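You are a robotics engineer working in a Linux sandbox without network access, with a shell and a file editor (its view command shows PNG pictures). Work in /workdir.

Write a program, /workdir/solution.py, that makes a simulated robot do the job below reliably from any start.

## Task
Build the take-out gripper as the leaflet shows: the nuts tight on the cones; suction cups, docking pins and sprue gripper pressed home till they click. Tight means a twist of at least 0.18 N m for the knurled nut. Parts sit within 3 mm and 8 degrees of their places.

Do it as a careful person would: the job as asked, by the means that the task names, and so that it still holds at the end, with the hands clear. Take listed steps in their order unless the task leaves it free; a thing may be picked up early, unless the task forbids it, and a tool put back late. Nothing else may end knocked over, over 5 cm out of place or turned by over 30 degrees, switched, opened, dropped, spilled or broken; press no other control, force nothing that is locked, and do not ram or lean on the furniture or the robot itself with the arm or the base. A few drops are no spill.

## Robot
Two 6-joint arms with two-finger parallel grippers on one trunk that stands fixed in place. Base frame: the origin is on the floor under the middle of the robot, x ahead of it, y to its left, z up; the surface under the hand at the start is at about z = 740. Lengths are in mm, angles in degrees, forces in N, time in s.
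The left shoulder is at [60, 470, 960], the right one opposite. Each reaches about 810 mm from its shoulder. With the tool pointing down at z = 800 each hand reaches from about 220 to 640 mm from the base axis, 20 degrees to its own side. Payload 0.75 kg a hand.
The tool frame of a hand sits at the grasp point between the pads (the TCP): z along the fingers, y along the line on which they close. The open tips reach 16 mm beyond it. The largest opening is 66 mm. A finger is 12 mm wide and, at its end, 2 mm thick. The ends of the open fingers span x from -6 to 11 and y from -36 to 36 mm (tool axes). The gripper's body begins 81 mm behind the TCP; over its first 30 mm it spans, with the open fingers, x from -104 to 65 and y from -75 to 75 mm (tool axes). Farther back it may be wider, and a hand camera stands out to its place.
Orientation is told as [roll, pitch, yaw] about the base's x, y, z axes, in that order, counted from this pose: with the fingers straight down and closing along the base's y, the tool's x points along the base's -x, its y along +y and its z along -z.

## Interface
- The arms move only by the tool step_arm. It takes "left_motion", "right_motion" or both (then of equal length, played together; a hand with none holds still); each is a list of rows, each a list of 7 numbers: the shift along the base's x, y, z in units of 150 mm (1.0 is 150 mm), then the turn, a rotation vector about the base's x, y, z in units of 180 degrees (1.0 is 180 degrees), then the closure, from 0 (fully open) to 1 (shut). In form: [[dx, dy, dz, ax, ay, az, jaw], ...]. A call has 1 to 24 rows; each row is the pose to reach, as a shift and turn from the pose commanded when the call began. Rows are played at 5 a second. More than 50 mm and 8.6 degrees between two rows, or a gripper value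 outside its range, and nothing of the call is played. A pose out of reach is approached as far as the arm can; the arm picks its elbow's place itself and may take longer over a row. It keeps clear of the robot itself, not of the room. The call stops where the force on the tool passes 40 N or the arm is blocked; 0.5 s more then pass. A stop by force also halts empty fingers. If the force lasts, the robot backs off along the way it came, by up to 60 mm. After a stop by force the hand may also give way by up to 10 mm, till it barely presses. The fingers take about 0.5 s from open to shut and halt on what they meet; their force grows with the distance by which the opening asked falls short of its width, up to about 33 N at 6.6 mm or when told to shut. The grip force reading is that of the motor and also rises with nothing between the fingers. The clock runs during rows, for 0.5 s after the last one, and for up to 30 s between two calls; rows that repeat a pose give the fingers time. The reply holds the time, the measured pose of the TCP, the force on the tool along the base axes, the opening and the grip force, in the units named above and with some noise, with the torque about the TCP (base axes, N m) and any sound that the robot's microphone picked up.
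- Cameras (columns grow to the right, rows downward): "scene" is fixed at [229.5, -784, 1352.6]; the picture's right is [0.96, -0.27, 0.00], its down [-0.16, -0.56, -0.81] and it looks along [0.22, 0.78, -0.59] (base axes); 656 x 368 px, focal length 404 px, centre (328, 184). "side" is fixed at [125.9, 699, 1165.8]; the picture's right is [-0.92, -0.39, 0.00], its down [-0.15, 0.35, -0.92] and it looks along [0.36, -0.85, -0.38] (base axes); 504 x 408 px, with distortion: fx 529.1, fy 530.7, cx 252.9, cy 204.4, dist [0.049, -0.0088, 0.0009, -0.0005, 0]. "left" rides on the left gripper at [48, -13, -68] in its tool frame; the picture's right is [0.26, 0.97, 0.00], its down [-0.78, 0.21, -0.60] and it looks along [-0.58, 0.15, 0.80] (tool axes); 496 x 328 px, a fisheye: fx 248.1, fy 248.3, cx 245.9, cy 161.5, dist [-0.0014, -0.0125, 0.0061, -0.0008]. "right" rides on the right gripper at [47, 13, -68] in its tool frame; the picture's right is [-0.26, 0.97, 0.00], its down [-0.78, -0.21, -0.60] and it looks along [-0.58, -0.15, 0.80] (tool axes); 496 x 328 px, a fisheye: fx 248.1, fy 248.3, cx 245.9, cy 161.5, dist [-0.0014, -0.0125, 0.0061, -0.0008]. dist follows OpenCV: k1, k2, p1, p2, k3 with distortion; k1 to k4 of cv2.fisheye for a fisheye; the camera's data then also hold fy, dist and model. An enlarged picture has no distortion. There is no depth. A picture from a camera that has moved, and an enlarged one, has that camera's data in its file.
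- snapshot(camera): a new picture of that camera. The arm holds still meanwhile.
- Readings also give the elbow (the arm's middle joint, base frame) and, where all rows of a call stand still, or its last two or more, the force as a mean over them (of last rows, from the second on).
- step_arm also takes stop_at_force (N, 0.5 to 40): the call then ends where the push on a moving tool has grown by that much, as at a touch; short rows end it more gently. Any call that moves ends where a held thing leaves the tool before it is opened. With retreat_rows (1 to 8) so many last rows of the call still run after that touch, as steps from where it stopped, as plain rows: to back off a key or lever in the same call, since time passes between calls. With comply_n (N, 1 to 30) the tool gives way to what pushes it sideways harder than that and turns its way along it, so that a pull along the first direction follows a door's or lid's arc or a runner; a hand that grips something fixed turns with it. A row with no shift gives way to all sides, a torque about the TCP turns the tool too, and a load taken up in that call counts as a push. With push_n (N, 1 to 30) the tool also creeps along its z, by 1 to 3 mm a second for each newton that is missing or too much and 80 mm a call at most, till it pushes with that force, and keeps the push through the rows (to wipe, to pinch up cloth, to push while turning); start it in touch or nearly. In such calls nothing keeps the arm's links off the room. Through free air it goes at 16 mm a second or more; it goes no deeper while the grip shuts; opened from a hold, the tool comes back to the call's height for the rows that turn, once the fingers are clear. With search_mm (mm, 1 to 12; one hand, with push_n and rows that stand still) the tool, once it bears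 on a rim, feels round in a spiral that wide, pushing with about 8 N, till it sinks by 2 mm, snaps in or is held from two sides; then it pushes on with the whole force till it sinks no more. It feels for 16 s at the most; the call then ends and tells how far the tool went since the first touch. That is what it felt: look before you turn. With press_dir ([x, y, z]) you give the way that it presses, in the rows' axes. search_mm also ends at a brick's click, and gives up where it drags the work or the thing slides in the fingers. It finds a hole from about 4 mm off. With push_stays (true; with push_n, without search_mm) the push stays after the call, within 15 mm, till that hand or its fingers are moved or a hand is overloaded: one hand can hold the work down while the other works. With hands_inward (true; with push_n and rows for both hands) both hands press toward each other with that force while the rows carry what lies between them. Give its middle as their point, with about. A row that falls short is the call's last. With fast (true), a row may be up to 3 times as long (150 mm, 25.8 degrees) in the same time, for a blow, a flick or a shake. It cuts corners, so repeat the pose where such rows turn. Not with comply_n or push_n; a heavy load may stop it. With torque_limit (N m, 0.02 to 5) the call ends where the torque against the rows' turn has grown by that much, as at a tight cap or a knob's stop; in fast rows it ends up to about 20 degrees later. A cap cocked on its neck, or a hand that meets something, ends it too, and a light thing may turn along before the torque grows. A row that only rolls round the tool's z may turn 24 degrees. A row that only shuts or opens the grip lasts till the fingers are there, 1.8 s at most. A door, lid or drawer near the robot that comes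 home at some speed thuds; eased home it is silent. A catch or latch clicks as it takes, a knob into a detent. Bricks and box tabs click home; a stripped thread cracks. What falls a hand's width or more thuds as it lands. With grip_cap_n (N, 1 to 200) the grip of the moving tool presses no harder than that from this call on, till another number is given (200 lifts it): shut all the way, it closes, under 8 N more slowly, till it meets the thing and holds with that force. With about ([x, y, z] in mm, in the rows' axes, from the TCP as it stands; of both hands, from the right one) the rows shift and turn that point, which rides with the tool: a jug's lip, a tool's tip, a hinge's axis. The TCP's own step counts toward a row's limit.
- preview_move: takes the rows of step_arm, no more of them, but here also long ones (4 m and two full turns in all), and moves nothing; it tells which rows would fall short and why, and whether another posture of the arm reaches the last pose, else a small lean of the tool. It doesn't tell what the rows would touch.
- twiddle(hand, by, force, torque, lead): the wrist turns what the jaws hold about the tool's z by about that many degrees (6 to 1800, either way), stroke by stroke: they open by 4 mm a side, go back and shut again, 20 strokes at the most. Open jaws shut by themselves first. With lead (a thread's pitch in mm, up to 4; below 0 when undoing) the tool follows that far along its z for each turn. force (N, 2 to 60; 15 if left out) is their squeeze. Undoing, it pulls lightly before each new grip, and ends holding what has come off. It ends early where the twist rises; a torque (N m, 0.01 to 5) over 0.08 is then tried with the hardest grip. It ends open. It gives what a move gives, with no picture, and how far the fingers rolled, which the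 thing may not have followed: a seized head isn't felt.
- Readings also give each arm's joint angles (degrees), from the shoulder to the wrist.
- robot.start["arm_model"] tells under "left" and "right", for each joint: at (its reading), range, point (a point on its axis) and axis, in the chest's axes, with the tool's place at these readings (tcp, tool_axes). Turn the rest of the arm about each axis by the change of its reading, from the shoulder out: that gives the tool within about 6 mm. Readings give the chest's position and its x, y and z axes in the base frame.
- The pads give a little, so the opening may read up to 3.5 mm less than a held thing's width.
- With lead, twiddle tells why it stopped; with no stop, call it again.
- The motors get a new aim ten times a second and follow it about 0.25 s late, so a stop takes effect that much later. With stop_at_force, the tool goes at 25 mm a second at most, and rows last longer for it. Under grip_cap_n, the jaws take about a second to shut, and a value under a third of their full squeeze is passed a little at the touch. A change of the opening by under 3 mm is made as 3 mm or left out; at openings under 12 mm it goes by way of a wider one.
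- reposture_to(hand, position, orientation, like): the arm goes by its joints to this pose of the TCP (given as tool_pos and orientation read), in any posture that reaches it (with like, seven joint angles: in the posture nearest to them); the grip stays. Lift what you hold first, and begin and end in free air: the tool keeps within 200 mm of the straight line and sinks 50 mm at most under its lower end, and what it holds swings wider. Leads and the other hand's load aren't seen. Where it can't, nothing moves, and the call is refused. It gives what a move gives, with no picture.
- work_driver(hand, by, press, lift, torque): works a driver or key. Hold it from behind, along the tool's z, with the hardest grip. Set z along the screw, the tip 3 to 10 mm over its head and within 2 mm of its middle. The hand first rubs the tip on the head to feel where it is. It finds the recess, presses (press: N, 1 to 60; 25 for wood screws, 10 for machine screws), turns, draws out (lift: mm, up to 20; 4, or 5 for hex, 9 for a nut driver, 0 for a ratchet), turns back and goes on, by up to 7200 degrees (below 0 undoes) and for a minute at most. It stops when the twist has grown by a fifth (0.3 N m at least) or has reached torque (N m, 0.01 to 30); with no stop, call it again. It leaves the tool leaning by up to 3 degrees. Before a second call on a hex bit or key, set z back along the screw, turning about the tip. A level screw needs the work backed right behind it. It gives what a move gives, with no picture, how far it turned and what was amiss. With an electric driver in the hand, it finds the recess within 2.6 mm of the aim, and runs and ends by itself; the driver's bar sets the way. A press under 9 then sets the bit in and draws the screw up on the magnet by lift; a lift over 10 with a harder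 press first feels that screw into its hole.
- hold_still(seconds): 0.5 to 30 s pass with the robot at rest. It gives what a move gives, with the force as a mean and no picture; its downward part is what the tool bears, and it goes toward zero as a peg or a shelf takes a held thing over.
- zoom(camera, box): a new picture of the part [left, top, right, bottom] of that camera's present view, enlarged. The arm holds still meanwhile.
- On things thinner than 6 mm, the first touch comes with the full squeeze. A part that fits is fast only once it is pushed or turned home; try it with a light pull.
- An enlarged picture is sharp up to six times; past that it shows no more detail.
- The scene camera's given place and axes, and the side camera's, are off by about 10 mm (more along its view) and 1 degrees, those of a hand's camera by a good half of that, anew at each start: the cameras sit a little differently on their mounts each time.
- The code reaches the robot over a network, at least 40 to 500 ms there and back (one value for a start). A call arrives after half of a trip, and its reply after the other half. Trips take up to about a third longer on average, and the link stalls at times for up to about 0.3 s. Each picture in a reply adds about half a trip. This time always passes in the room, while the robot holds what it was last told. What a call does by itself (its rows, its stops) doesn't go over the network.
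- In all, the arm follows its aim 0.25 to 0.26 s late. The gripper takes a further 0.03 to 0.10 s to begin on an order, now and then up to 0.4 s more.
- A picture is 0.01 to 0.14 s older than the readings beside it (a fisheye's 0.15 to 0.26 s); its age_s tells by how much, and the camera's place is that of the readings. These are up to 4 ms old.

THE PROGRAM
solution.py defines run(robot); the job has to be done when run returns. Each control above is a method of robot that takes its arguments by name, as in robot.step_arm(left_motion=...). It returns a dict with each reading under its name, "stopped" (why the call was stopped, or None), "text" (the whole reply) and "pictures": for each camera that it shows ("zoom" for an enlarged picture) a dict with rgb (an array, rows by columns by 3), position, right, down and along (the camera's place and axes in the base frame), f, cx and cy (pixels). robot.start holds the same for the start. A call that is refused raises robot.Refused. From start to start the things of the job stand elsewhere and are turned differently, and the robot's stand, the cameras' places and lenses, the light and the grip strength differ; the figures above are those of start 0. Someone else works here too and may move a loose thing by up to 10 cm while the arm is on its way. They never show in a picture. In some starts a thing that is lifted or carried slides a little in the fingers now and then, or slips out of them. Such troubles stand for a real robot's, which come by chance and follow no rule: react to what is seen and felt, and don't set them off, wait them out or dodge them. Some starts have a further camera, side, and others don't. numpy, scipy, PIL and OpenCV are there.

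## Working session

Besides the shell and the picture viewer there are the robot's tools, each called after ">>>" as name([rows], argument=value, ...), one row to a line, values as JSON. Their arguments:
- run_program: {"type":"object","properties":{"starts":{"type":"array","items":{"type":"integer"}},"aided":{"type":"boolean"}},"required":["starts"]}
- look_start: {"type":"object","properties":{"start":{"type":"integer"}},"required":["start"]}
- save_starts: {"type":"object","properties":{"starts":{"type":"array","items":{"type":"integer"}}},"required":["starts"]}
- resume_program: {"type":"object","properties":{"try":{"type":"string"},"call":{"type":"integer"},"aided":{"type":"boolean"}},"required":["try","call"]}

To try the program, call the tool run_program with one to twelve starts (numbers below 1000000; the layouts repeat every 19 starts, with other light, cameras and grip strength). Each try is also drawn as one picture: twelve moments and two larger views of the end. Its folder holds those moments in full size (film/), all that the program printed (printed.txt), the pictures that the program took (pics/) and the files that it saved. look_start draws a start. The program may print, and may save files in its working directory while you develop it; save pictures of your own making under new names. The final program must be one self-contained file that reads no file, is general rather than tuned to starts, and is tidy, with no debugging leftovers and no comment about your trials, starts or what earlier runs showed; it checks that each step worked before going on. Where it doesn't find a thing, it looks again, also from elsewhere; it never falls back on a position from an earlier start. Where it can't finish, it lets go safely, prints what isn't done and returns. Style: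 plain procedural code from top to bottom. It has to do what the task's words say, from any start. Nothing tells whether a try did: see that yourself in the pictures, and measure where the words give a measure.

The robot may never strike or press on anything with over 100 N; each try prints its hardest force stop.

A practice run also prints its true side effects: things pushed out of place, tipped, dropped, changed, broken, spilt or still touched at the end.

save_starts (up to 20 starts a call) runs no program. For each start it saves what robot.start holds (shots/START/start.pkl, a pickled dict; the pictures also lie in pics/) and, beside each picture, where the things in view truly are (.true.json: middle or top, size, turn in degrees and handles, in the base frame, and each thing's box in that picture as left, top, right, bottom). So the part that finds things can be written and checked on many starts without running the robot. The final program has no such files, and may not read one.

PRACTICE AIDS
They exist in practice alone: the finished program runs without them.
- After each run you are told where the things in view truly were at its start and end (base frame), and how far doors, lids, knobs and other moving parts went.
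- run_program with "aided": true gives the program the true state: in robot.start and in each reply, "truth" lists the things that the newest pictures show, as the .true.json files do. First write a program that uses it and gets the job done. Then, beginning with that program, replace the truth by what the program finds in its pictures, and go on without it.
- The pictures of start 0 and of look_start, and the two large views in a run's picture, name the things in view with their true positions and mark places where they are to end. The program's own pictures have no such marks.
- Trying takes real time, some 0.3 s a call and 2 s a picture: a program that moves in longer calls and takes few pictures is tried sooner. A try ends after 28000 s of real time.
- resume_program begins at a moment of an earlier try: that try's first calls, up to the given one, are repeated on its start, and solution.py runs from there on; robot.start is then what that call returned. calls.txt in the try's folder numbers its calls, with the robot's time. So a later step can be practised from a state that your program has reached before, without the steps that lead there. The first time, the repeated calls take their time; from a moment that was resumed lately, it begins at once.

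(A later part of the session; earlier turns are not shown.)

View /workdir/v/a.png

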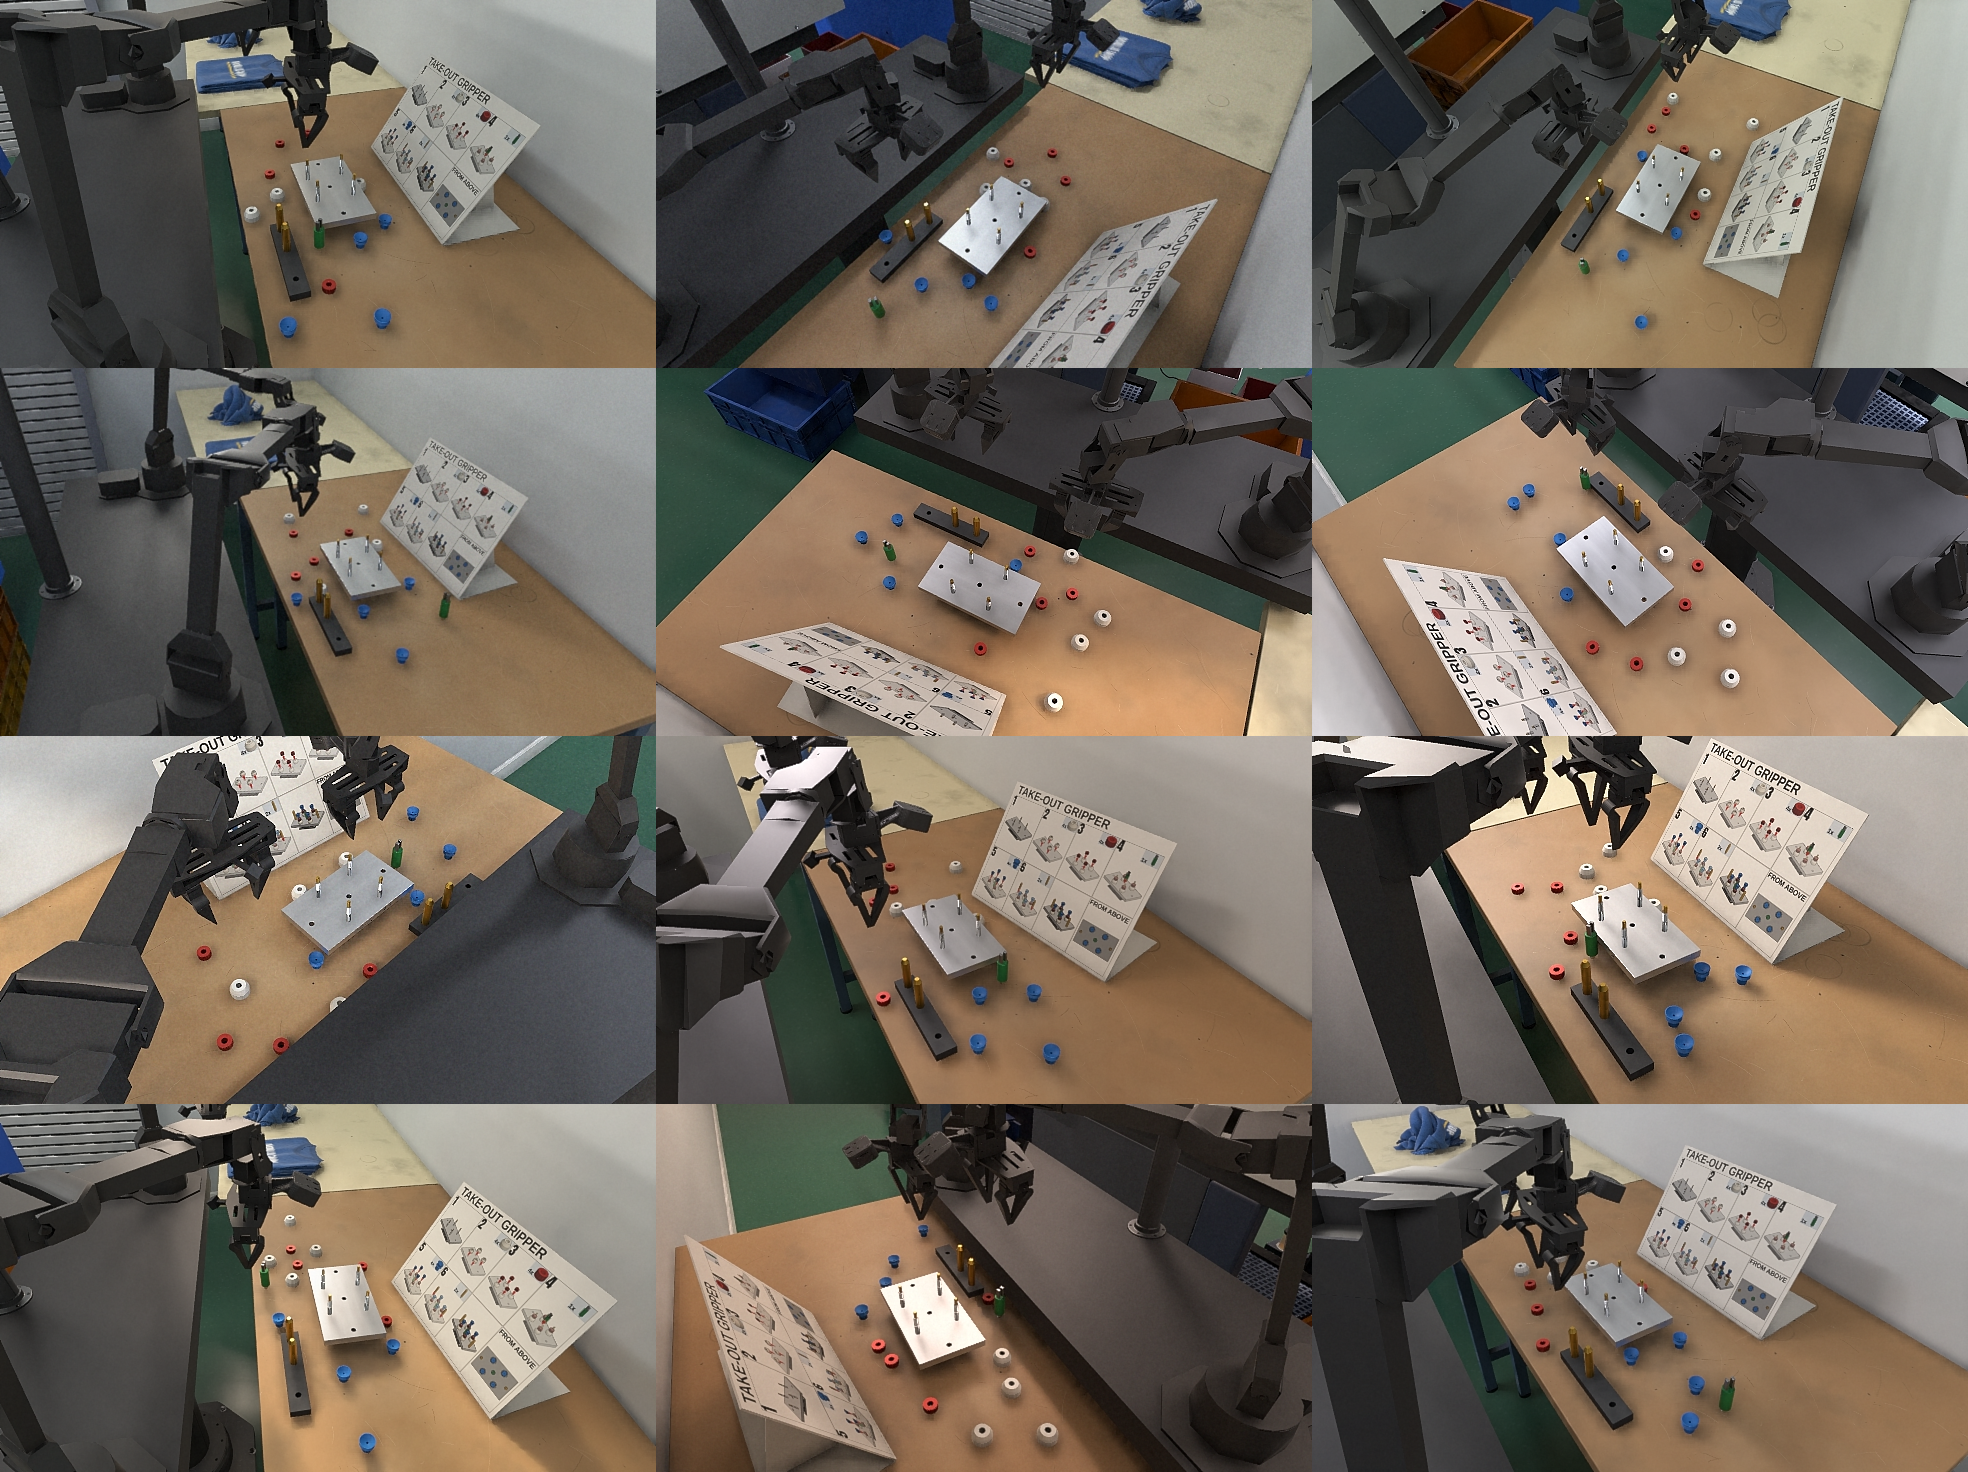

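View /workdir/v/b.png

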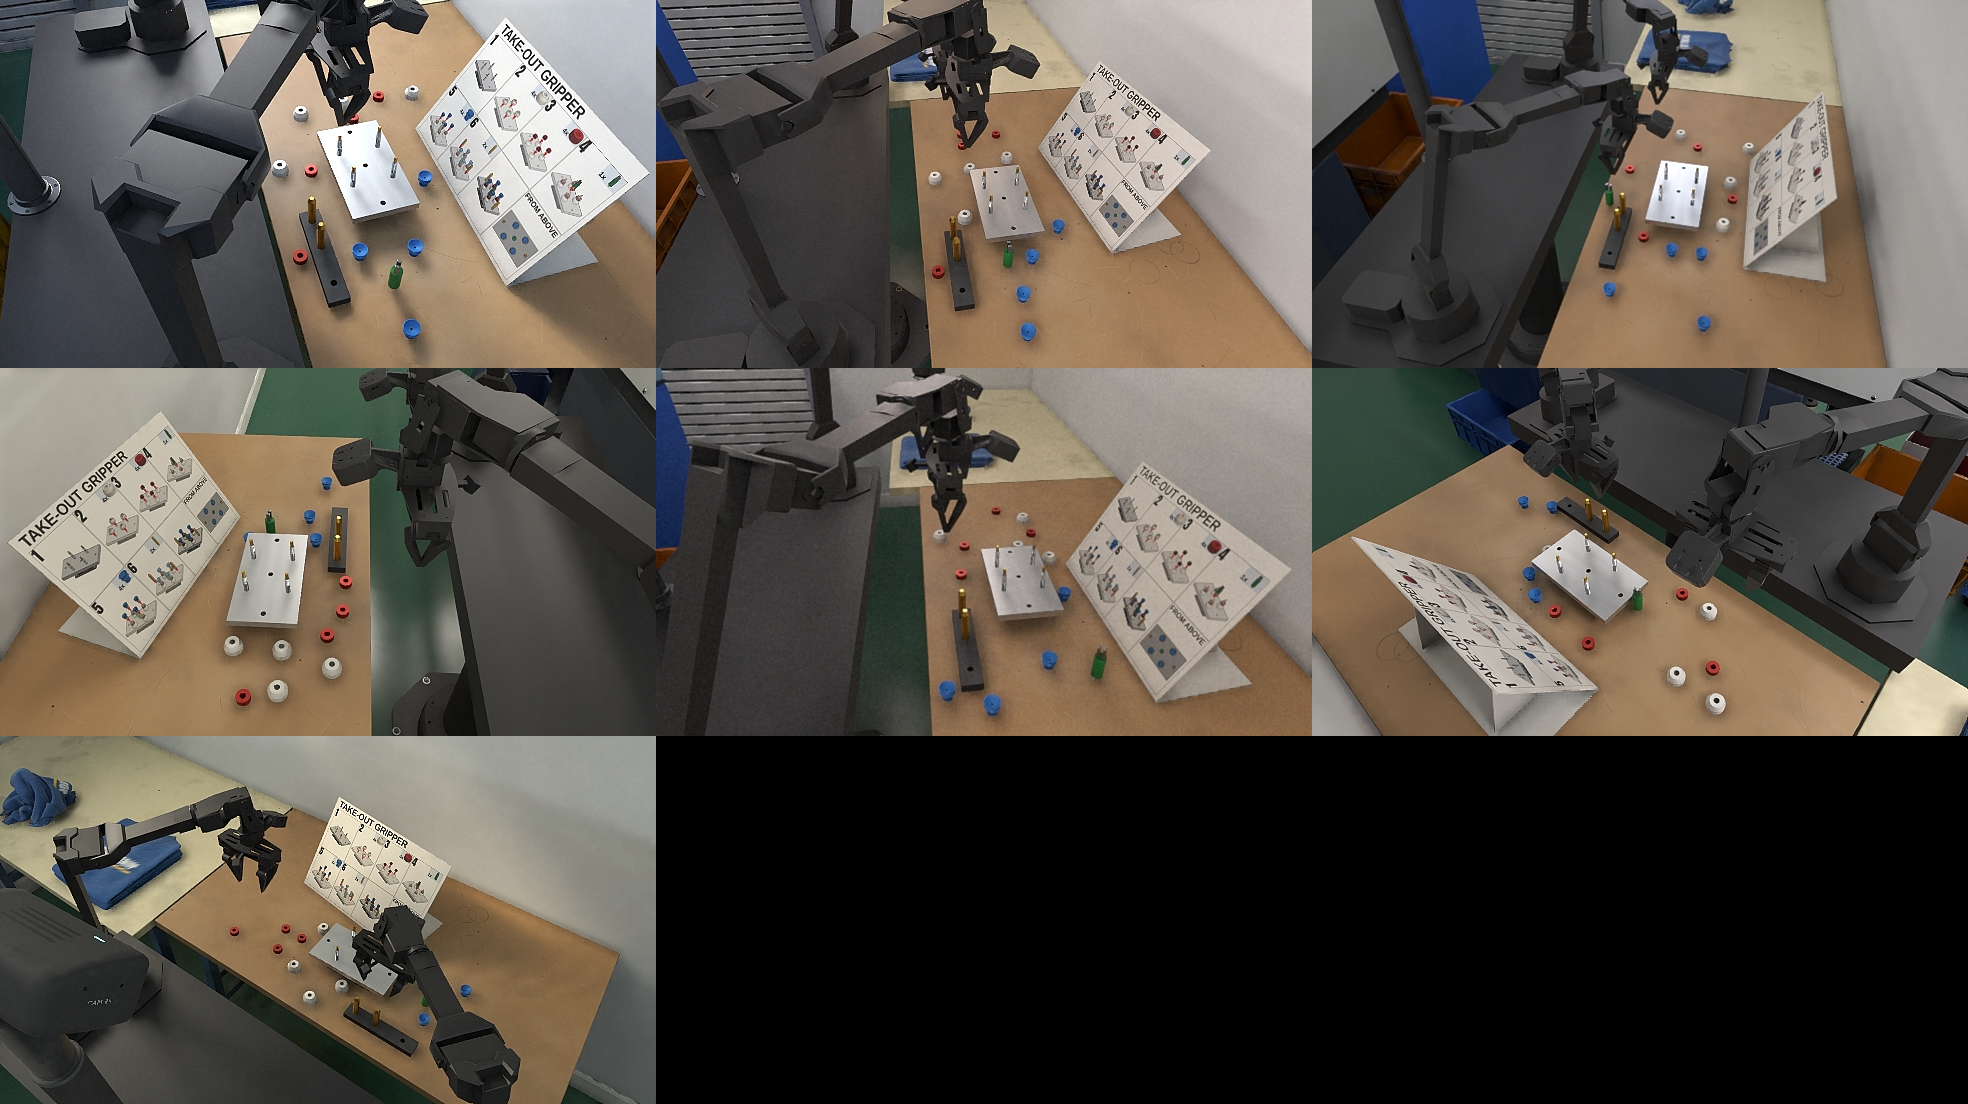

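```bash
cd /workdir; cat > /tmp/a.py <<'E'
import json,glob
for s in range(19):
    T={}
    for f in glob.glob(f'shots/{s}/pics/*.true.json'):
        for t in json.load(open(f))['things']:
            T[(t['name'],tuple(t['centre']))]=t
    print(s,len(T))
    for n in sorted(set(k[0] for k in T)):
        print('   ',n,[ (int(k[1][0]),int(k[1][1]),int(k[1][2])) for k in T if k[0]==n], [T[k]['yaw'] for k in T if k[0]==n][:1],[T[k]['size'] for k in T if k[0]==n][:1])
E
python3 /tmp/a.py
cat > solution.py <<'E'
import numpy as np, cv2
def proj(p,X):
    d=np.array(X,float)-p['position']
    return p['cx']+p['f']*d@p['right']/(d@p['along']), p['cy']+p['f']*d@p['down']/(d@p['along'])
def run(robot):
    print(dir(robot))
    print(robot.start.get('truth'))
    p=robot.start['pictures']['side']
    for box in ([0,60,230,290],[0,100,100,180],[70,80,170,160],[50,170,140,260],[120,140,220,220],[180,170,320,290],[290,165,400,290]):
        r=robot.zoom(camera='side',box=box)
        print(r['text'], r['pictures']['zoom']['rgb'].shape)
    for box in ([370,50,545,250],[280,140,390,240]):
        r=robot.zoom(camera='scene',box=box)
        print(r['text'], r['pictures']['zoom']['rgb'].shape)
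    r=robot.zoom(camera='right',box=[220,40,280,110])
    print(r['text'], r['pictures']['zoom'])
E
```

```text
0 16
    docking pin [(320, -140, 786), (320, -200, 786)] [-90.0] [[16.0, 16.0, 83.0]]
    knurled nut [(338, 92, 747), (489, 278, 747), (394, 240, 747), (377, -307, 747)] [1.0] [[27.0, 26.0, 14.0]]
    leaflet [(738, -60, 873)] [-91.0] [[420.0, 193.0, 265.0]]
    sprue gripper [(388, -202, 780)] [-132.0] [[22.0, 22.0, 81.0]]
    stand-off cone [(544, -21, 751), (269, -59, 751), (339, -5, 751), (447, 83, 751)] [9.0] [[36.0, 34.0, 22.0]]
    suction cup [(284, -378, 753), (441, -408, 753), (474, -216, 753), (547, -176, 753)] [76.0] [[29.0, 28.0, 26.0]]
1 15
    docking pin [(270, 60, 786), (270, 0, 786)] [-90.0] [[16.0, 16.0, 83.0]]
    knurled nut [(382, 448, 747), (505, 141, 747), (306, 343, 747), (464, 379, 747)] [-163.0] [[27.0, 26.0, 14.0]]
    sprue gripper [(339, -165, 780)] [59.0] [[22.0, 22.0, 81.0]]
    stand-off cone [(251, 343, 751), (388, 299, 751), (315, 227, 751), (456, 275, 751)] [173.0] [[36.0, 34.0, 22.0]]
    suction cup [(367, -71, 753), (510, -14, 753), (442, -4, 753), (219, -33, 753)] [-23.0] [[29.0, 28.0, 26.0]]
2 16
    docking pin [(270, 60, 786), (270, 0, 786)] [-90.0] [[16.0, 16.0, 83.0]]
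    knurled nut [(291, 416, 747), (283, 332, 747), (405, 306, 747), (520, 124, 747)] [-50.0] [[27.0, 26.0, 14.0]]
    leaflet [(679, 223, 873)] [-88.0] [[420.0, 193.0, 265.0]]
    sprue gripper [(343, -143, 780)] [123.0] [[22.0, 22.0, 81.0]]
    stand-off cone [(494, 331, 751), (287, 474, 751), (552, 493, 751), (518, 192, 751)] [143.0] [[36.0, 34.0, 22.0]]
    suction cup [(500, 47, 753), (308, 221, 753), (523, -188, 753), (408, -69, 753)] [91.0] [[29.0, 28.0, 26.0]]
3 15
    docking pin [(370, -140, 786), (370, -200, 786)] [-90.0] [[16.0, 16.0, 83.0]]
    knurled nut [(401, 201, 747), (416, 44, 747), (347, -8, 747), (564, 158, 747)] [-132.0] [[27.0, 26.0, 14.0]]
    sprue gripper [(641, -278, 780)] [104.0] [[22.0, 22.0, 81.0]]
    stand-off cone [(412, 290, 751), (392, -89, 751), (659, 273, 751), (614, 63, 751)] [104.0] [[36.0, 34.0, 22.0]]
    suction cup [(461, -209, 753), (484, -371, 753), (320, -113, 753), (618, -141, 753)] [97.0] [[29.0, 28.0, 26.0]]
4 15
    docking pin [(320, -140, 786), (320, -200, 786)] [-90.0] [[16.0, 16.0, 83.0]]
    knurled nut [(357, 131, 747), (298, -3, 747), (412, 78, 747), (571, 4, 747)] [118.0] [[27.0, 26.0, 14.0]]
    sprue gripper [(472, -292, 780)] [-98.0] [[22.0, 22.0, 81.0]]
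    stand-off cone [(458, 188, 751), (264, 92, 751), (381, 213, 751), (600, 186, 751)] [76.0] [[36.0, 34.0, 22.0]]
    suction cup [(356, -15, 753), (462, -386, 753), (534, -254, 753), (376, -338, 753)] [0.0] [[29.0, 28.0, 26.0]]
5 15
    docking pin [(320, -90, 786), (320, -150, 786)] [-90.0] [[16.0, 16.0, 83.0]]
    knurled nut [(295, 93, 747), (383, 144, 747), (547, 173, 747), (594, 88, 747)] [128.0] [[27.0, 26.0, 14.0]]
    sprue gripper [(352, -251, 780)] [-70.0] [[22.0, 22.0, 81.0]]
    stand-off cone [(474, 215, 751), (424, 317, 751), (353, 241, 751), (331, 22, 751)] [16.0] [[36.0, 34.0, 22.0]]
    suction cup [(469, -330, 753), (519, -321, 753), (495, -162, 753), (565, -38, 753)] [-94.0] [[29.0, 28.0, 26.0]]
6 16
    docking pin [(220, -190, 786), (220, -250, 786)] [-90.0] [[16.0, 16.0, 83.0]]
    knurled nut [(294, 247, 747), (471, 167, 747), (222, -35, 747), (222, 183, 747)] [-146.0] [[27.0, 26.0, 14.0]]
    leaflet [(641, -153, 873)] [-95.0] [[420.0, 193.0, 265.0]]
    sprue gripper [(371, -272, 780)] [-79.0] [[22.0, 22.0, 81.0]]
    stand-off cone [(360, 166, 751), (457, -206, 751), (206, 59, 751), (457, -67, 751)] [100.0] [[36.0, 34.0, 22.0]]
    suction cup [(454, -425, 753), (312, -384, 753), (304, 26, 753), (273, -228, 753)] [-175.0] [[29.0, 28.0, 26.0]]
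7 15
    docking pin [(420, 10, 786), (420, -50, 786)] [-90.0] [[16.0, 16.0, 83.0]]
    knurled nut [(457, 333, 747), (519, 365, 747), (551, 477, 747), (368, 10, 747)] [162.0] [[27.0, 26.0, 14.0]]
    sprue gripper [(594, -59, 780)] [-167.0] [[22.0, 22.0, 81.0]]
    stand-off cone [(577, 242, 751), (710, 383, 751), (494, 273, 751), (643, 139, 751)] [127.0] [[36.0, 34.0, 22.0]]
    suction cup [(625, -125, 753), (530, -81, 753), (571, -256, 753), (473, -179, 753)] [62.0] [[29.0, 28.0, 26.0]]
8 15
    docking pin [(320, -190, 786), (320, -250, 786)] [-90.0] [[16.0, 16.0, 83.0]]
    knurled nut [(332, 171, 747), (360, -38, 747), (407, 131, 747), (299, -110, 747)] [75.0] [[27.0, 26.0, 14.0]]
    sprue gripper [(373, -102, 780)] [-147.0] [[22.0, 22.0, 81.0]]
    stand-off cone [(490, 152, 751), (580, 208, 751), (547, -39, 751), (478, 59, 751)] [1.0] [[36.0, 34.0, 22.0]]
    suction cup [(570, -292, 753), (395, -362, 753), (514, -248, 753), (414, -308, 753)] [-53.0] [[29.0, 28.0, 26.0]]
9 15
    docking pin [(370, -140, 786), (370, -200, 786)] [-90.0] [[16.0, 16.0, 83.0]]
    knurled nut [(597, -109, 747), (419, 135, 747), (408, 209, 747), (592, 101, 747)] [-126.0] [[27.0, 26.0, 14.0]]
    sprue gripper [(328, 62, 780)] [-106.0] [[22.0, 22.0, 81.0]]
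    stand-off cone [(398, 73, 751), (346, 161, 751), (423, 358, 751), (478, 189, 751)] [-40.0] [[36.0, 34.0, 22.0]]
    suction cup [(351, -72, 753), (477, -398, 753), (467, -246, 753), (587, -193, 753)] [30.0] [[29.0, 28.0, 26.0]]
10 16
    docking pin [(220, -90, 786), (220, -150, 786)] [-90.0] [[16.0, 16.0, 83.0]]
    knurled nut [(430, 172, 747), (470, -8, 747), (204, -36, 747), (458, 42, 747)] [158.0] [[27.0, 26.0, 14.0]]
    leaflet [(639, 46, 873)] [-82.0] [[420.0, 193.0, 265.0]]
    sprue gripper [(207, 20, 780)] [-160.0] [[22.0, 22.0, 81.0]]
    stand-off cone [(277, 316, 751), (283, 205, 751), (375, 267, 751), (263, 133, 751)] [-45.0] [[36.0, 34.0, 22.0]]
    suction cup [(397, -183, 753), (236, -360, 753), (352, -261, 753), (473, -114, 753)] [-32.0] [[29.0, 28.0, 26.0]]
11 15
    docking pin [(370, -90, 786), (370, -150, 786)] [-90.0] [[16.0, 16.0, 83.0]]
    knurled nut [(369, 92, 747), (334, -20, 747), (608, 35, 747), (392, 188, 747)] [-124.0] [[27.0, 26.0, 14.0]]
    sprue gripper [(532, -335, 780)] [169.0] [[22.0, 22.0, 81.0]]
    stand-off cone [(454, 183, 751), (505, 267, 751), (399, 258, 751), (553, 173, 751)] [-74.0] [[36.0, 34.0, 22.0]]
    suction cup [(460, -149, 753), (567, -163, 753), (518, -274, 753), (457, -331, 753)] [-97.0] [[29.0, 28.0, 26.0]]
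12 16
    docking pin [(270, -140, 786), (270, -200, 786)] [-90.0] [[16.0, 16.0, 83.0]]
    knurled nut [(526, 178, 747), (441, 123, 747), (228, -206, 747), (305, -7, 747)] [152.0] [[27.0, 26.0, 14.0]]
    leaflet [(663, -158, 873)] [-91.0] [[420.0, 193.0, 265.0]]
    sprue gripper [(372, -309, 780)] [-130.0] [[22.0, 22.0, 81.0]]
    stand-off cone [(243, 16, 751), (434, 181, 751), (609, 166, 751), (329, 168, 751)] [115.0] [[36.0, 34.0, 22.0]]
    suction cup [(523, -102, 753), (335, -232, 753), (367, -398, 753), (436, -253, 753)] [-35.0] [[29.0, 28.0, 26.0]]
13 15
    docking pin [(320, -190, 786), (320, -250, 786)] [-90.0] [[16.0, 16.0, 83.0]]
    knurled nut [(397, 238, 747), (505, 221, 747), (391, 179, 747), (276, -269, 747)] [46.0] [[27.0, 26.0, 14.0]]
    sprue gripper [(428, -278, 780)] [90.0] [[22.0, 22.0, 81.0]]
    stand-off cone [(356, -120, 751), (397, 60, 751), (511, 97, 751), (297, 39, 751)] [28.0] [[36.0, 34.0, 22.0]]
    suction cup [(571, -194, 753), (485, -271, 753), (429, -442, 753), (441, -360, 753)] [141.0] [[29.0, 28.0, 26.0]]
14 16
    docking pin [(320, -40, 786), (320, -100, 786)] [-90.0] [[16.0, 16.0, 83.0]]
    knurled nut [(601, 85, 747), (296, 152, 747), (479, 298, 747), (388, -102, 747)] [170.0] [[27.0, 26.0, 14.0]]
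    leaflet [(739, 61, 873)] [-90.0] [[420.0, 193.0, 265.0]]
    sprue gripper [(275, -4, 780)] [-9.0] [[22.0, 22.0, 81.0]]
    stand-off cone [(589, 149, 751), (583, -20, 751), (633, 322, 751), (419, 348, 751)] [-110.0] [[36.0, 34.0, 22.0]]
    suction cup [(539, -136, 753), (466, -139, 753), (566, -330, 753), (346, -285, 753)] [-116.0] [[29.0, 28.0, 26.0]]
15 15
    docking pin [(420, -90, 786), (420, -150, 786)] [-90.0] [[16.0, 16.0, 83.0]]
    knurled nut [(431, 105, 747), (403, 45, 747), (571, 241, 747), (399, -32, 747)] [133.0] [[27.0, 26.0, 14.0]]
    sprue gripper [(579, -167, 780)] [-99.0] [[22.0, 22.0, 81.0]]
    stand-off cone [(610, 138, 751), (515, 142, 751), (512, 225, 751), (418, 175, 751)] [13.0] [[36.0, 34.0, 22.0]]
    suction cup [(459, -362, 753), (625, -143, 753), (493, -228, 753), (472, -148, 753)] [69.0] [[29.0, 28.0, 26.0]]
16 15
    docking pin [(370, -40, 786), (370, -100, 786)] [-90.0] [[16.0, 16.0, 83.0]]
    knurled nut [(596, 288, 747), (384, 120, 747), (521, 427, 747), (405, 244, 747)] [70.0] [[27.0, 26.0, 14.0]]
    sprue gripper [(595, -219, 780)] [139.0] [[22.0, 22.0, 81.0]]
    stand-off cone [(344, 298, 751), (590, 367, 751), (543, 216, 751), (610, 157, 751)] [-79.0] [[36.0, 34.0, 22.0]]
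    suction cup [(604, 7, 753), (517, -178, 753), (397, -261, 753), (325, -222, 753)] [49.0] [[29.0, 28.0, 26.0]]
17 16
    docking pin [(270, -90, 786), (270, -150, 786)] [-90.0] [[16.0, 16.0, 83.0]]
    knurled nut [(512, -10, 747), (391, 327, 747), (291, 172, 747), (518, 102, 747)] [162.0] [[27.0, 26.0, 14.0]]
    leaflet [(668, -24, 873)] [-90.0] [[420.0, 193.0, 265.0]]
    sprue gripper [(385, 121, 780)] [115.0] [[22.0, 22.0, 81.0]]
    stand-off cone [(445, 372, 751), (411, -152, 751), (452, 283, 751), (289, 243, 751)] [-178.0] [[36.0, 34.0, 22.0]]
    suction cup [(304, -263, 753), (517, -69, 753), (342, -336, 753), (487, -128, 753)] [-112.0] [[29.0, 28.0, 26.0]]
18 15
    docking pin [(370, -40, 786), (370, -100, 786)] [-90.0] [[16.0, 16.0, 83.0]]
    knurled nut [(422, 260, 747), (399, 407, 747), (494, 228, 747), (495, 289, 747)] [-2.0] [[27.0, 26.0, 14.0]]
    sprue gripper [(502, -175, 780)] [-8.0] [[22.0, 22.0, 81.0]]
    stand-off cone [(342, 87, 751), (422, 37, 751), (399, 184, 751), (560, 195, 751)] [31.0] [[36.0, 34.0, 22.0]]
    suction cup [(598, -246, 753), (454, -196, 753), (527, -315, 753), (550, -140, 753)] [121.0] [[29.0, 28.0, 26.0]]
```

>>> run_program(starts=[0], aided=true)

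```text
start 0: the program ran to its end; ended at 6 s after 10 calls; force stops 0; side effects: none; picture: runs/002_start0/film.png
truly, at the start (base frame, mm): stand-off cone middle [544.0, -21.0, 751.0], turned 9.0 degrees; stand-off cone middle [269.0, -59.0, 751.0], turned -110.0 degrees; stand-off cone middle [339.0, -5.0, 751.0], turned 125.0 degrees; stand-off cone middle [447.0, 83.0, 751.0], turned 43.0 degrees; knurled nut middle [338.0, 92.0, 747.0], turned 1.0 degrees; suction cup middle [284.0, -378.0, 753.0], turned 76.0 degrees; knurled nut middle [489.0, 278.0, 747.0], turned -138.0 degrees; suction cup middle [441.0, -408.0, 753.0], turned -148.0 degrees; knurled nut middle [394.0, 240.0, 747.0], turned -170.0 degrees; suction cup middle [474.0, -216.0, 753.0], turned 97.0 degrees; knurled nut middle [377.0, -307.0, 747.0], turned -78.0 degrees; suction cup middle [547.0, -176.0, 753.0], turned 80.0 degrees; docking pin middle [320.0, -140.0, 786.0], turned -90.0 degrees; docking pin middle [320.0, -200.0, 786.0], turned -90.0 degrees; sprue gripper middle [388.0, -202.0, 780.0], turned -132.0 degrees; leaflet middle [738.0, -60.0, 873.0], turned -91.0 degrees
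truly, at the end (base frame, mm): stand-off cone middle [544.0, -21.0, 751.0], turned 9.0 degrees; stand-off cone middle [269.0, -59.0, 751.0], turned -110.0 degrees; stand-off cone middle [339.0, -5.0, 751.0], turned 125.0 degrees; stand-off cone middle [447.0, 83.0, 751.0], turned 43.0 degrees; knurled nut middle [338.0, 92.0, 747.0], turned 1.0 degrees; suction cup middle [284.0, -378.0, 753.0], turned 76.0 degrees; knurled nut middle [489.0, 278.0, 747.0], turned -138.0 degrees; suction cup middle [441.0, -408.0, 753.0], turned -148.0 degrees; knurled nut middle [394.0, 240.0, 747.0], turned -170.0 degrees; suction cup middle [474.0, -216.0, 753.0], turned 97.0 degrees; knurled nut middle [377.0, -307.0, 747.0], turned -78.0 degrees; suction cup middle [547.0, -176.0, 753.0], turned 80.0 degrees; docking pin middle [320.0, -140.0, 786.0], turned -90.0 degrees; docking pin middle [320.0, -200.0, 786.0], turned -90.0 degrees; sprue gripper middle [388.0, -202.0, 780.0], turned -132.0 degrees; leaflet middle [738.0, -60.0, 873.0], turned -91.0 degrees
, 26.0], 'yaw': 80.0, 'tilt': 0, 'foot_top_z': [740.0, 766.0]}, {'name': 'docking pin', 'centre': [320.0, -140.0, 786.0], 'size': [16.0, 16.0, 83.0], 'yaw': -90.0, 'tilt': 0, 'foot_top_z': [745.0, 828.0]}, {'name': 'docking pin', 'centre': [320.0, -200.0, 786.0], 'size': [16.0, 16.0, 83.0], 'yaw': -90.0, 'tilt': 0, 'foot_top_z': [745.0, 828.0]}, {'name': 'sprue gripper', 'centre': [388.0, -202.0, 780.0], 'size': [22.0, 22.0, 81.0], 'yaw': -132.0, 'tilt': 0, 'foot_top_z': [740.0, 821.0]}, {'name': 'leaflet', 'centre': [738.0, -60.0, 873.0], 'size': [420.0, 193.0, 265.0], 'yaw': -91.0, 'tilt': 0, 'foot_top_z': [740.0, 1005.0]}]
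1.79 times; it has an f, cx and cy of its own (408, 504, 3)
5.15 times; it has an f, cx and cy of its own (408, 504, 3)
5.08 times; it has an f, cx and cy of its own (408, 504, 3)
4.57 times; it has an f, cx and cy of its own (408, 504, 3)
5.06 times; it has an f, cx and cy of its own (408, 504, 3)
3.42 times; it has an f, cx and cy of its own (408, 504, 3)
3.28 times; it has an f, cx and cy of its own (408, 504, 3)
1.84 times; it has an f, cx and cy of its own (368, 656, 3)
3.68 times; it has an f, cx and cy of its own (368, 656, 3)
6.12 times; it has an f, cx and cy of its own {'position': array([ 319.2, -186.2, 1094.2]), 'right': array([ 0.2488,  0.9684, -0.0195]), 'down': array([ 0.7882, -0.1907,  0.5852]), 'along': array([ 0.563 , -0.1609, -0.8106]), 'f': 1519.4, 'cx': 220.0, 'cy': 816.0, 'age_s': 0.169, 'rgb': array([[[ 48,  54,  52],
        [ 48,  51,  51],
        [ 43,  45,  44],
        ...,
        [ 95,  77,  58],
        [ 94,  78,  57],
        [ 96,  77,  60]],

       [[ 49,  50,  49],
        [ 46,  47,  48],
        [ 43,  44,  46],
        ...,
        [ 95,  77,  59],
        [ 91,  77,  59],
        [ 92,  77,  58]],

       [[ 44,  47,  46],
        [ 41,  42,  44],
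        [ 41,  41,  44],
        ...,
        [ 96,  79,  60],
        [ 95,  80,  59],
        [ 99,  82,  63]],

       ...,

       [[129, 106,  83],
        [128, 104,  84],
        [122, 102,  80],
        ...,
        [114, 119, 121],
        [114, 119, 120],
        [117, 121, 123]],

       [[127, 106,  78],
        [127, 105,  80],
        [122, 101,  80],
        ...,
        [121, 125, 129],
        [119, 123, 126],
        [119, 122, 126]],

       [[126, 104,  77],
        [125, 102,  75],
        [124, 103,  79],
        ...,
        [123, 125, 130],
        [118, 120, 126],
        [121, 123, 127]]], shape=(496, 496, 3), dtype=uint8)}
```

```bash
cd /workdir; ls -R runs/002_start0; cat runs/002_start0/calls.txt; head -c 1500 runs/002_start0/printed.txt; python3 - <<'E'
import cv2,glob,numpy as np
fs=sorted(glob.glob('runs/002_start0/pics/*zoom*.png'))
print(fs)
ims=[cv2.imread(f) for f in fs]
cv2.imwrite('v/a.png',np.vstack([np.hstack(ims[0:3]),np.hstack(ims[3:6])]))
pad=lambda i:cv2.copyMakeBorder(i,0,500-i.shape[0],0,660-i.shape[1],0)
ims=[pad(i) for i in ims[6:]]
cv2.imwrite('v/b.png',np.vstack([np.hstack(ims[0:2]),np.hstack(ims[2:4])]))
E
```

```text
runs/002_start0:
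calls.txt
film
film.png
pics
printed.txt
solution.py

runs/002_start0/film:
00_0s.png
01_0s.png
02_0s.png
03_5s.png
04_5s.png
05_5s.png
06_5s.png
07_5s.png
08_5s.png
09_6s.png
10_6s.png
11_6s.png

runs/002_start0/pics:
000_left.json
000_left.png
000_right.json
000_right.png
000_scene.json
000_scene.png
000_side.json
000_side.png
001_zoom.json
001_zoom.png
002_zoom.json
002_zoom.png
003_zoom.json
003_zoom.png
004_zoom.json
004_zoom.png
005_zoom.json
005_zoom.png
006_zoom.json
006_zoom.png
007_zoom.json
007_zoom.png
008_zoom.json
008_zoom.png
009_zoom.json
009_zoom.png
011_zoom.json
011_zoom.png
1 0.2 s zoom
2 0.9 s zoom
3 1.4 s zoom
4 2.1 s zoom
5 2.7 s zoom
6 3.2 s zoom
7 3.8 s zoom
8 4.5 s zoom
9 5.0 s zoom
10 5.6 s zoom
['Refused', '__class__', '__delattr__', '__dict__', '__dir__', '__doc__', '__eq__', '__firstlineno__', '__format__', '__ge__', '__getattr__', '__getattribute__', '__getstate__', '__gt__', '__hash__', '__init__', '__init_subclass__', '__le__', '__lt__', '__module__', '__ne__', '__new__', '__reduce__', '__reduce_ex__', '__repr__', '__setattr__', '__sizeof__', '__static_attributes__', '__str__', '__subclasshook__', '__weakref__', '_answer', '_n', 'start']
[{'name': 'stand-off cone', 'centre': [544.0, -21.0, 751.0], 'size': [36.0, 34.0, 22.0], 'yaw': 9.0, 'tilt': 0, 'foot_top_z': [740.0, 762.0]}, {'name': 'stand-off cone', 'centre': [269.0, -59.0, 751.0], 'size': [36.0, 34.0, 22.0], 'yaw': -110.0, 'tilt': 0, 'foot_top_z': [740.0, 762.0]}, {'name': 'stand-off cone', 'centre': [339.0, -5.0, 751.0], 'size': [36.0, 34.0, 22.0], 'yaw': 125.0, 'tilt': 0, 'foot_top_z': [740.0, 762.0]}, {'name': 'stand-off cone', 'centre': [447.0, 83.0, 751.0], 'size': [36.0, 34.0, 22.0], 'yaw': 43.0, 'tilt': 0, 'foot_top_z': [740.0, 762.0]}, {'name': 'knurled nut', 'centre': [338.0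, 92.0, 747.0], 'size': [27.0, 26.0, 14.0], 'yaw': 1.0, 'tilt': 0, 'foot_top_z': [740.0, 754.0]}, {'name': 'suction cup', 'centre': [284.0, -378.0, 753.0], 'size': [29.0, 28.0, 26.0], 'yaw': 76.0, 'tilt': 0, 'foot_top_z': [740.0, 766.0]}, {'name': 'knurled nut', 'centre': [489.0, 278.0, 747.0], 'size': [27.0, 26.0, 14.0], 'yaw': -138.0, 'tilt': 0, 'foot_top_z': [740.0, 754.0]}, {'name': 'suction cup', 'centre': [441.0, -408.0,['runs/002_start0/pics/001_zoom.png', 'runs/002_start0/pics/002_zoom.png', 'runs/002_start0/pics/003_zoom.png', 'runs/002_start0/pics/004_zoom.png', 'runs/002_start0/pics/005_zoom.png', 'runs/002_start0/pics/006_zoom.png', 'runs/002_start0/pics/007_zoom.png', 'runs/002_start0/pics/008_zoom.png', 'runs/002_start0/pics/009_zoom.png', 'runs/002_start0/pics/011_zoom.png']
```

View /workdir/v/a.png

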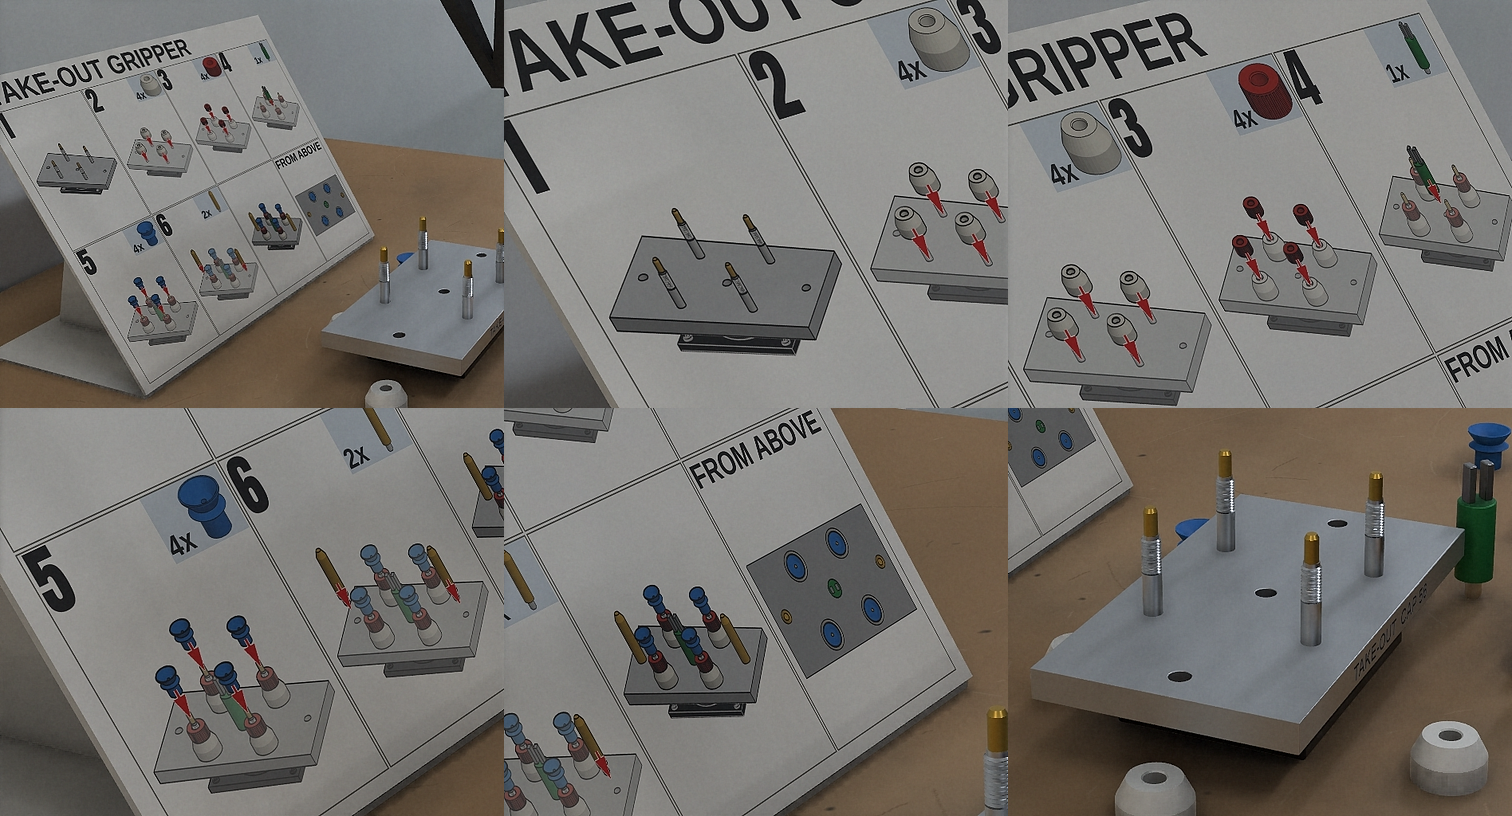

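View /workdir/v/b.png

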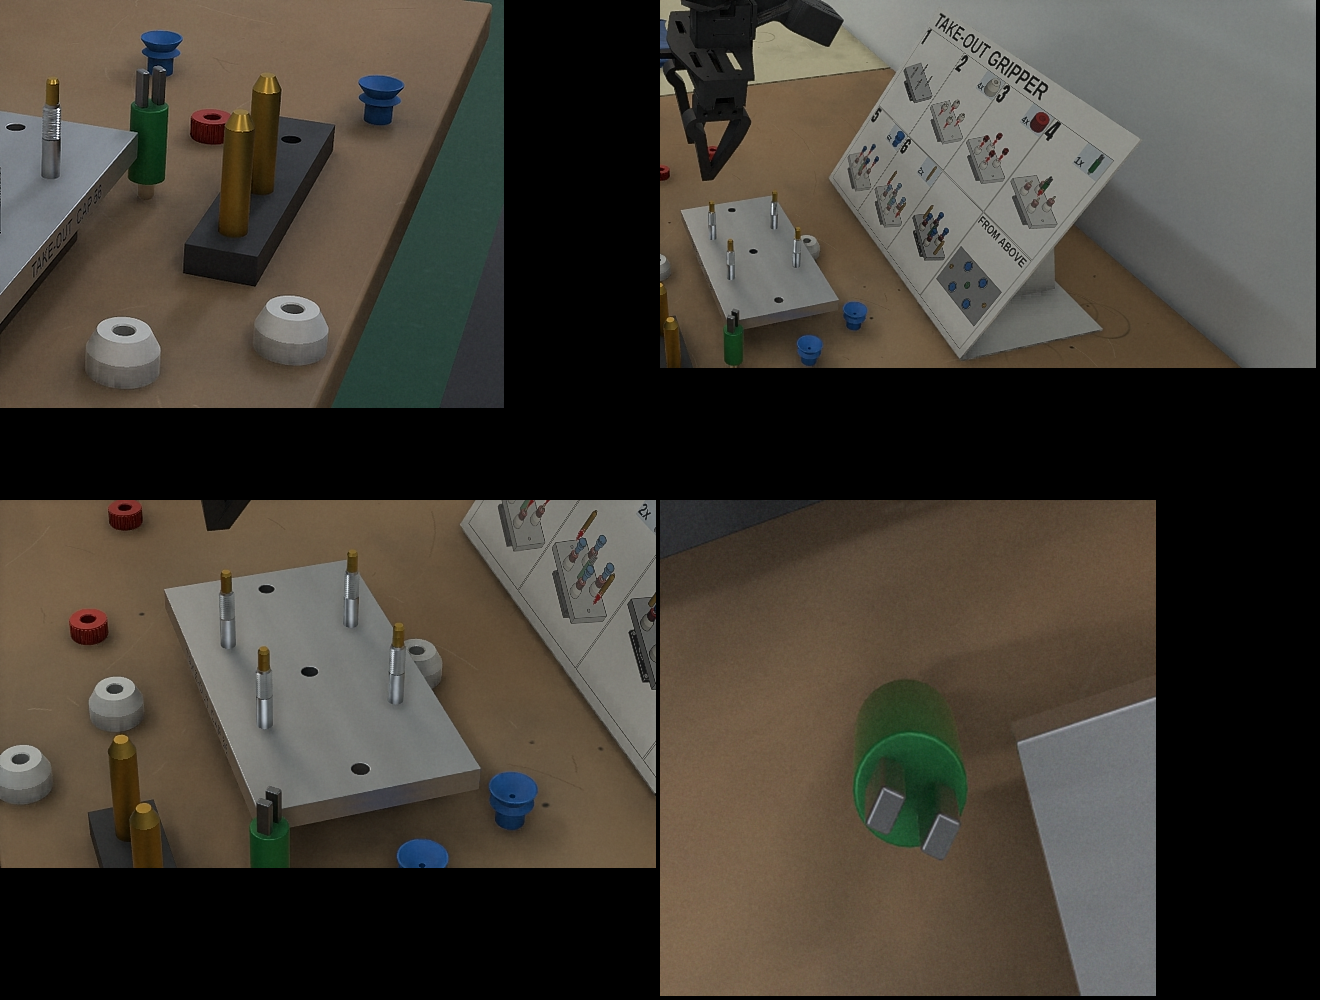

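```bash
cd /workdir; cat > solution.py <<'E'
import numpy as np, cv2, time, pickle
from scipy.spatial.transform import Rotation as Ro
def show(r,tag=''):
    print(tag, r['text'], {k:v['rgb'].shape for k,v in r.get('pictures',{}).items()}, [k for k in r if k not in ('text','pictures')])
def run(robot):
    t=time.time()
    r=robot.step_arm(right_motion=[[0,0,0,0,0,0,0]]); show(r); print(time.time()-t); t=time.time()
    r=robot.step_arm(right_motion=[[0,0,0,0,0,0,1]]*3); show(r); print(time.time()-t); t=time.time()
    r=robot.snapshot(camera='right'); show(r); print(time.time()-t); t=time.time()
    r=robot.zoom(camera='right',box=[170,90,340,260]); show(r); print(time.time()-t); t=time.time()
    r=robot.step_arm(right_motion=[[0.15*i/3,0.2*i,-0.2*i,0,0,0,0] for i in (1,2,3)]); show(r); print(time.time()-t); t=time.time()
    r=robot.hold_still(seconds=1); show(r); print(time.time()-t); t=time.time()
    r=robot.preview_move(right_motion=[[0,0,0,0,0,0.5,0],[0,0,0,0,0,0.99,0],[2,0,0,0,0,0,0]]); print(r); print(time.time()-t); t=time.time()
    r=robot.zoom(camera='right',box=[150,0,400,250]); show(r); print(time.time()-t); t=time.time()
    r=robot.zoom(camera='side',box=[170,155,200,185]); show(r); print(time.time()-t); t=time.time()
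    r=robot.zoom(camera='right',box=[0,0,496,328]); show(r); print(time.time()-t); t=time.time()
    print({k:v for k,v in r['pictures']['zoom'].items() if k!='rgb'})
E
```

```text
(no output)
```

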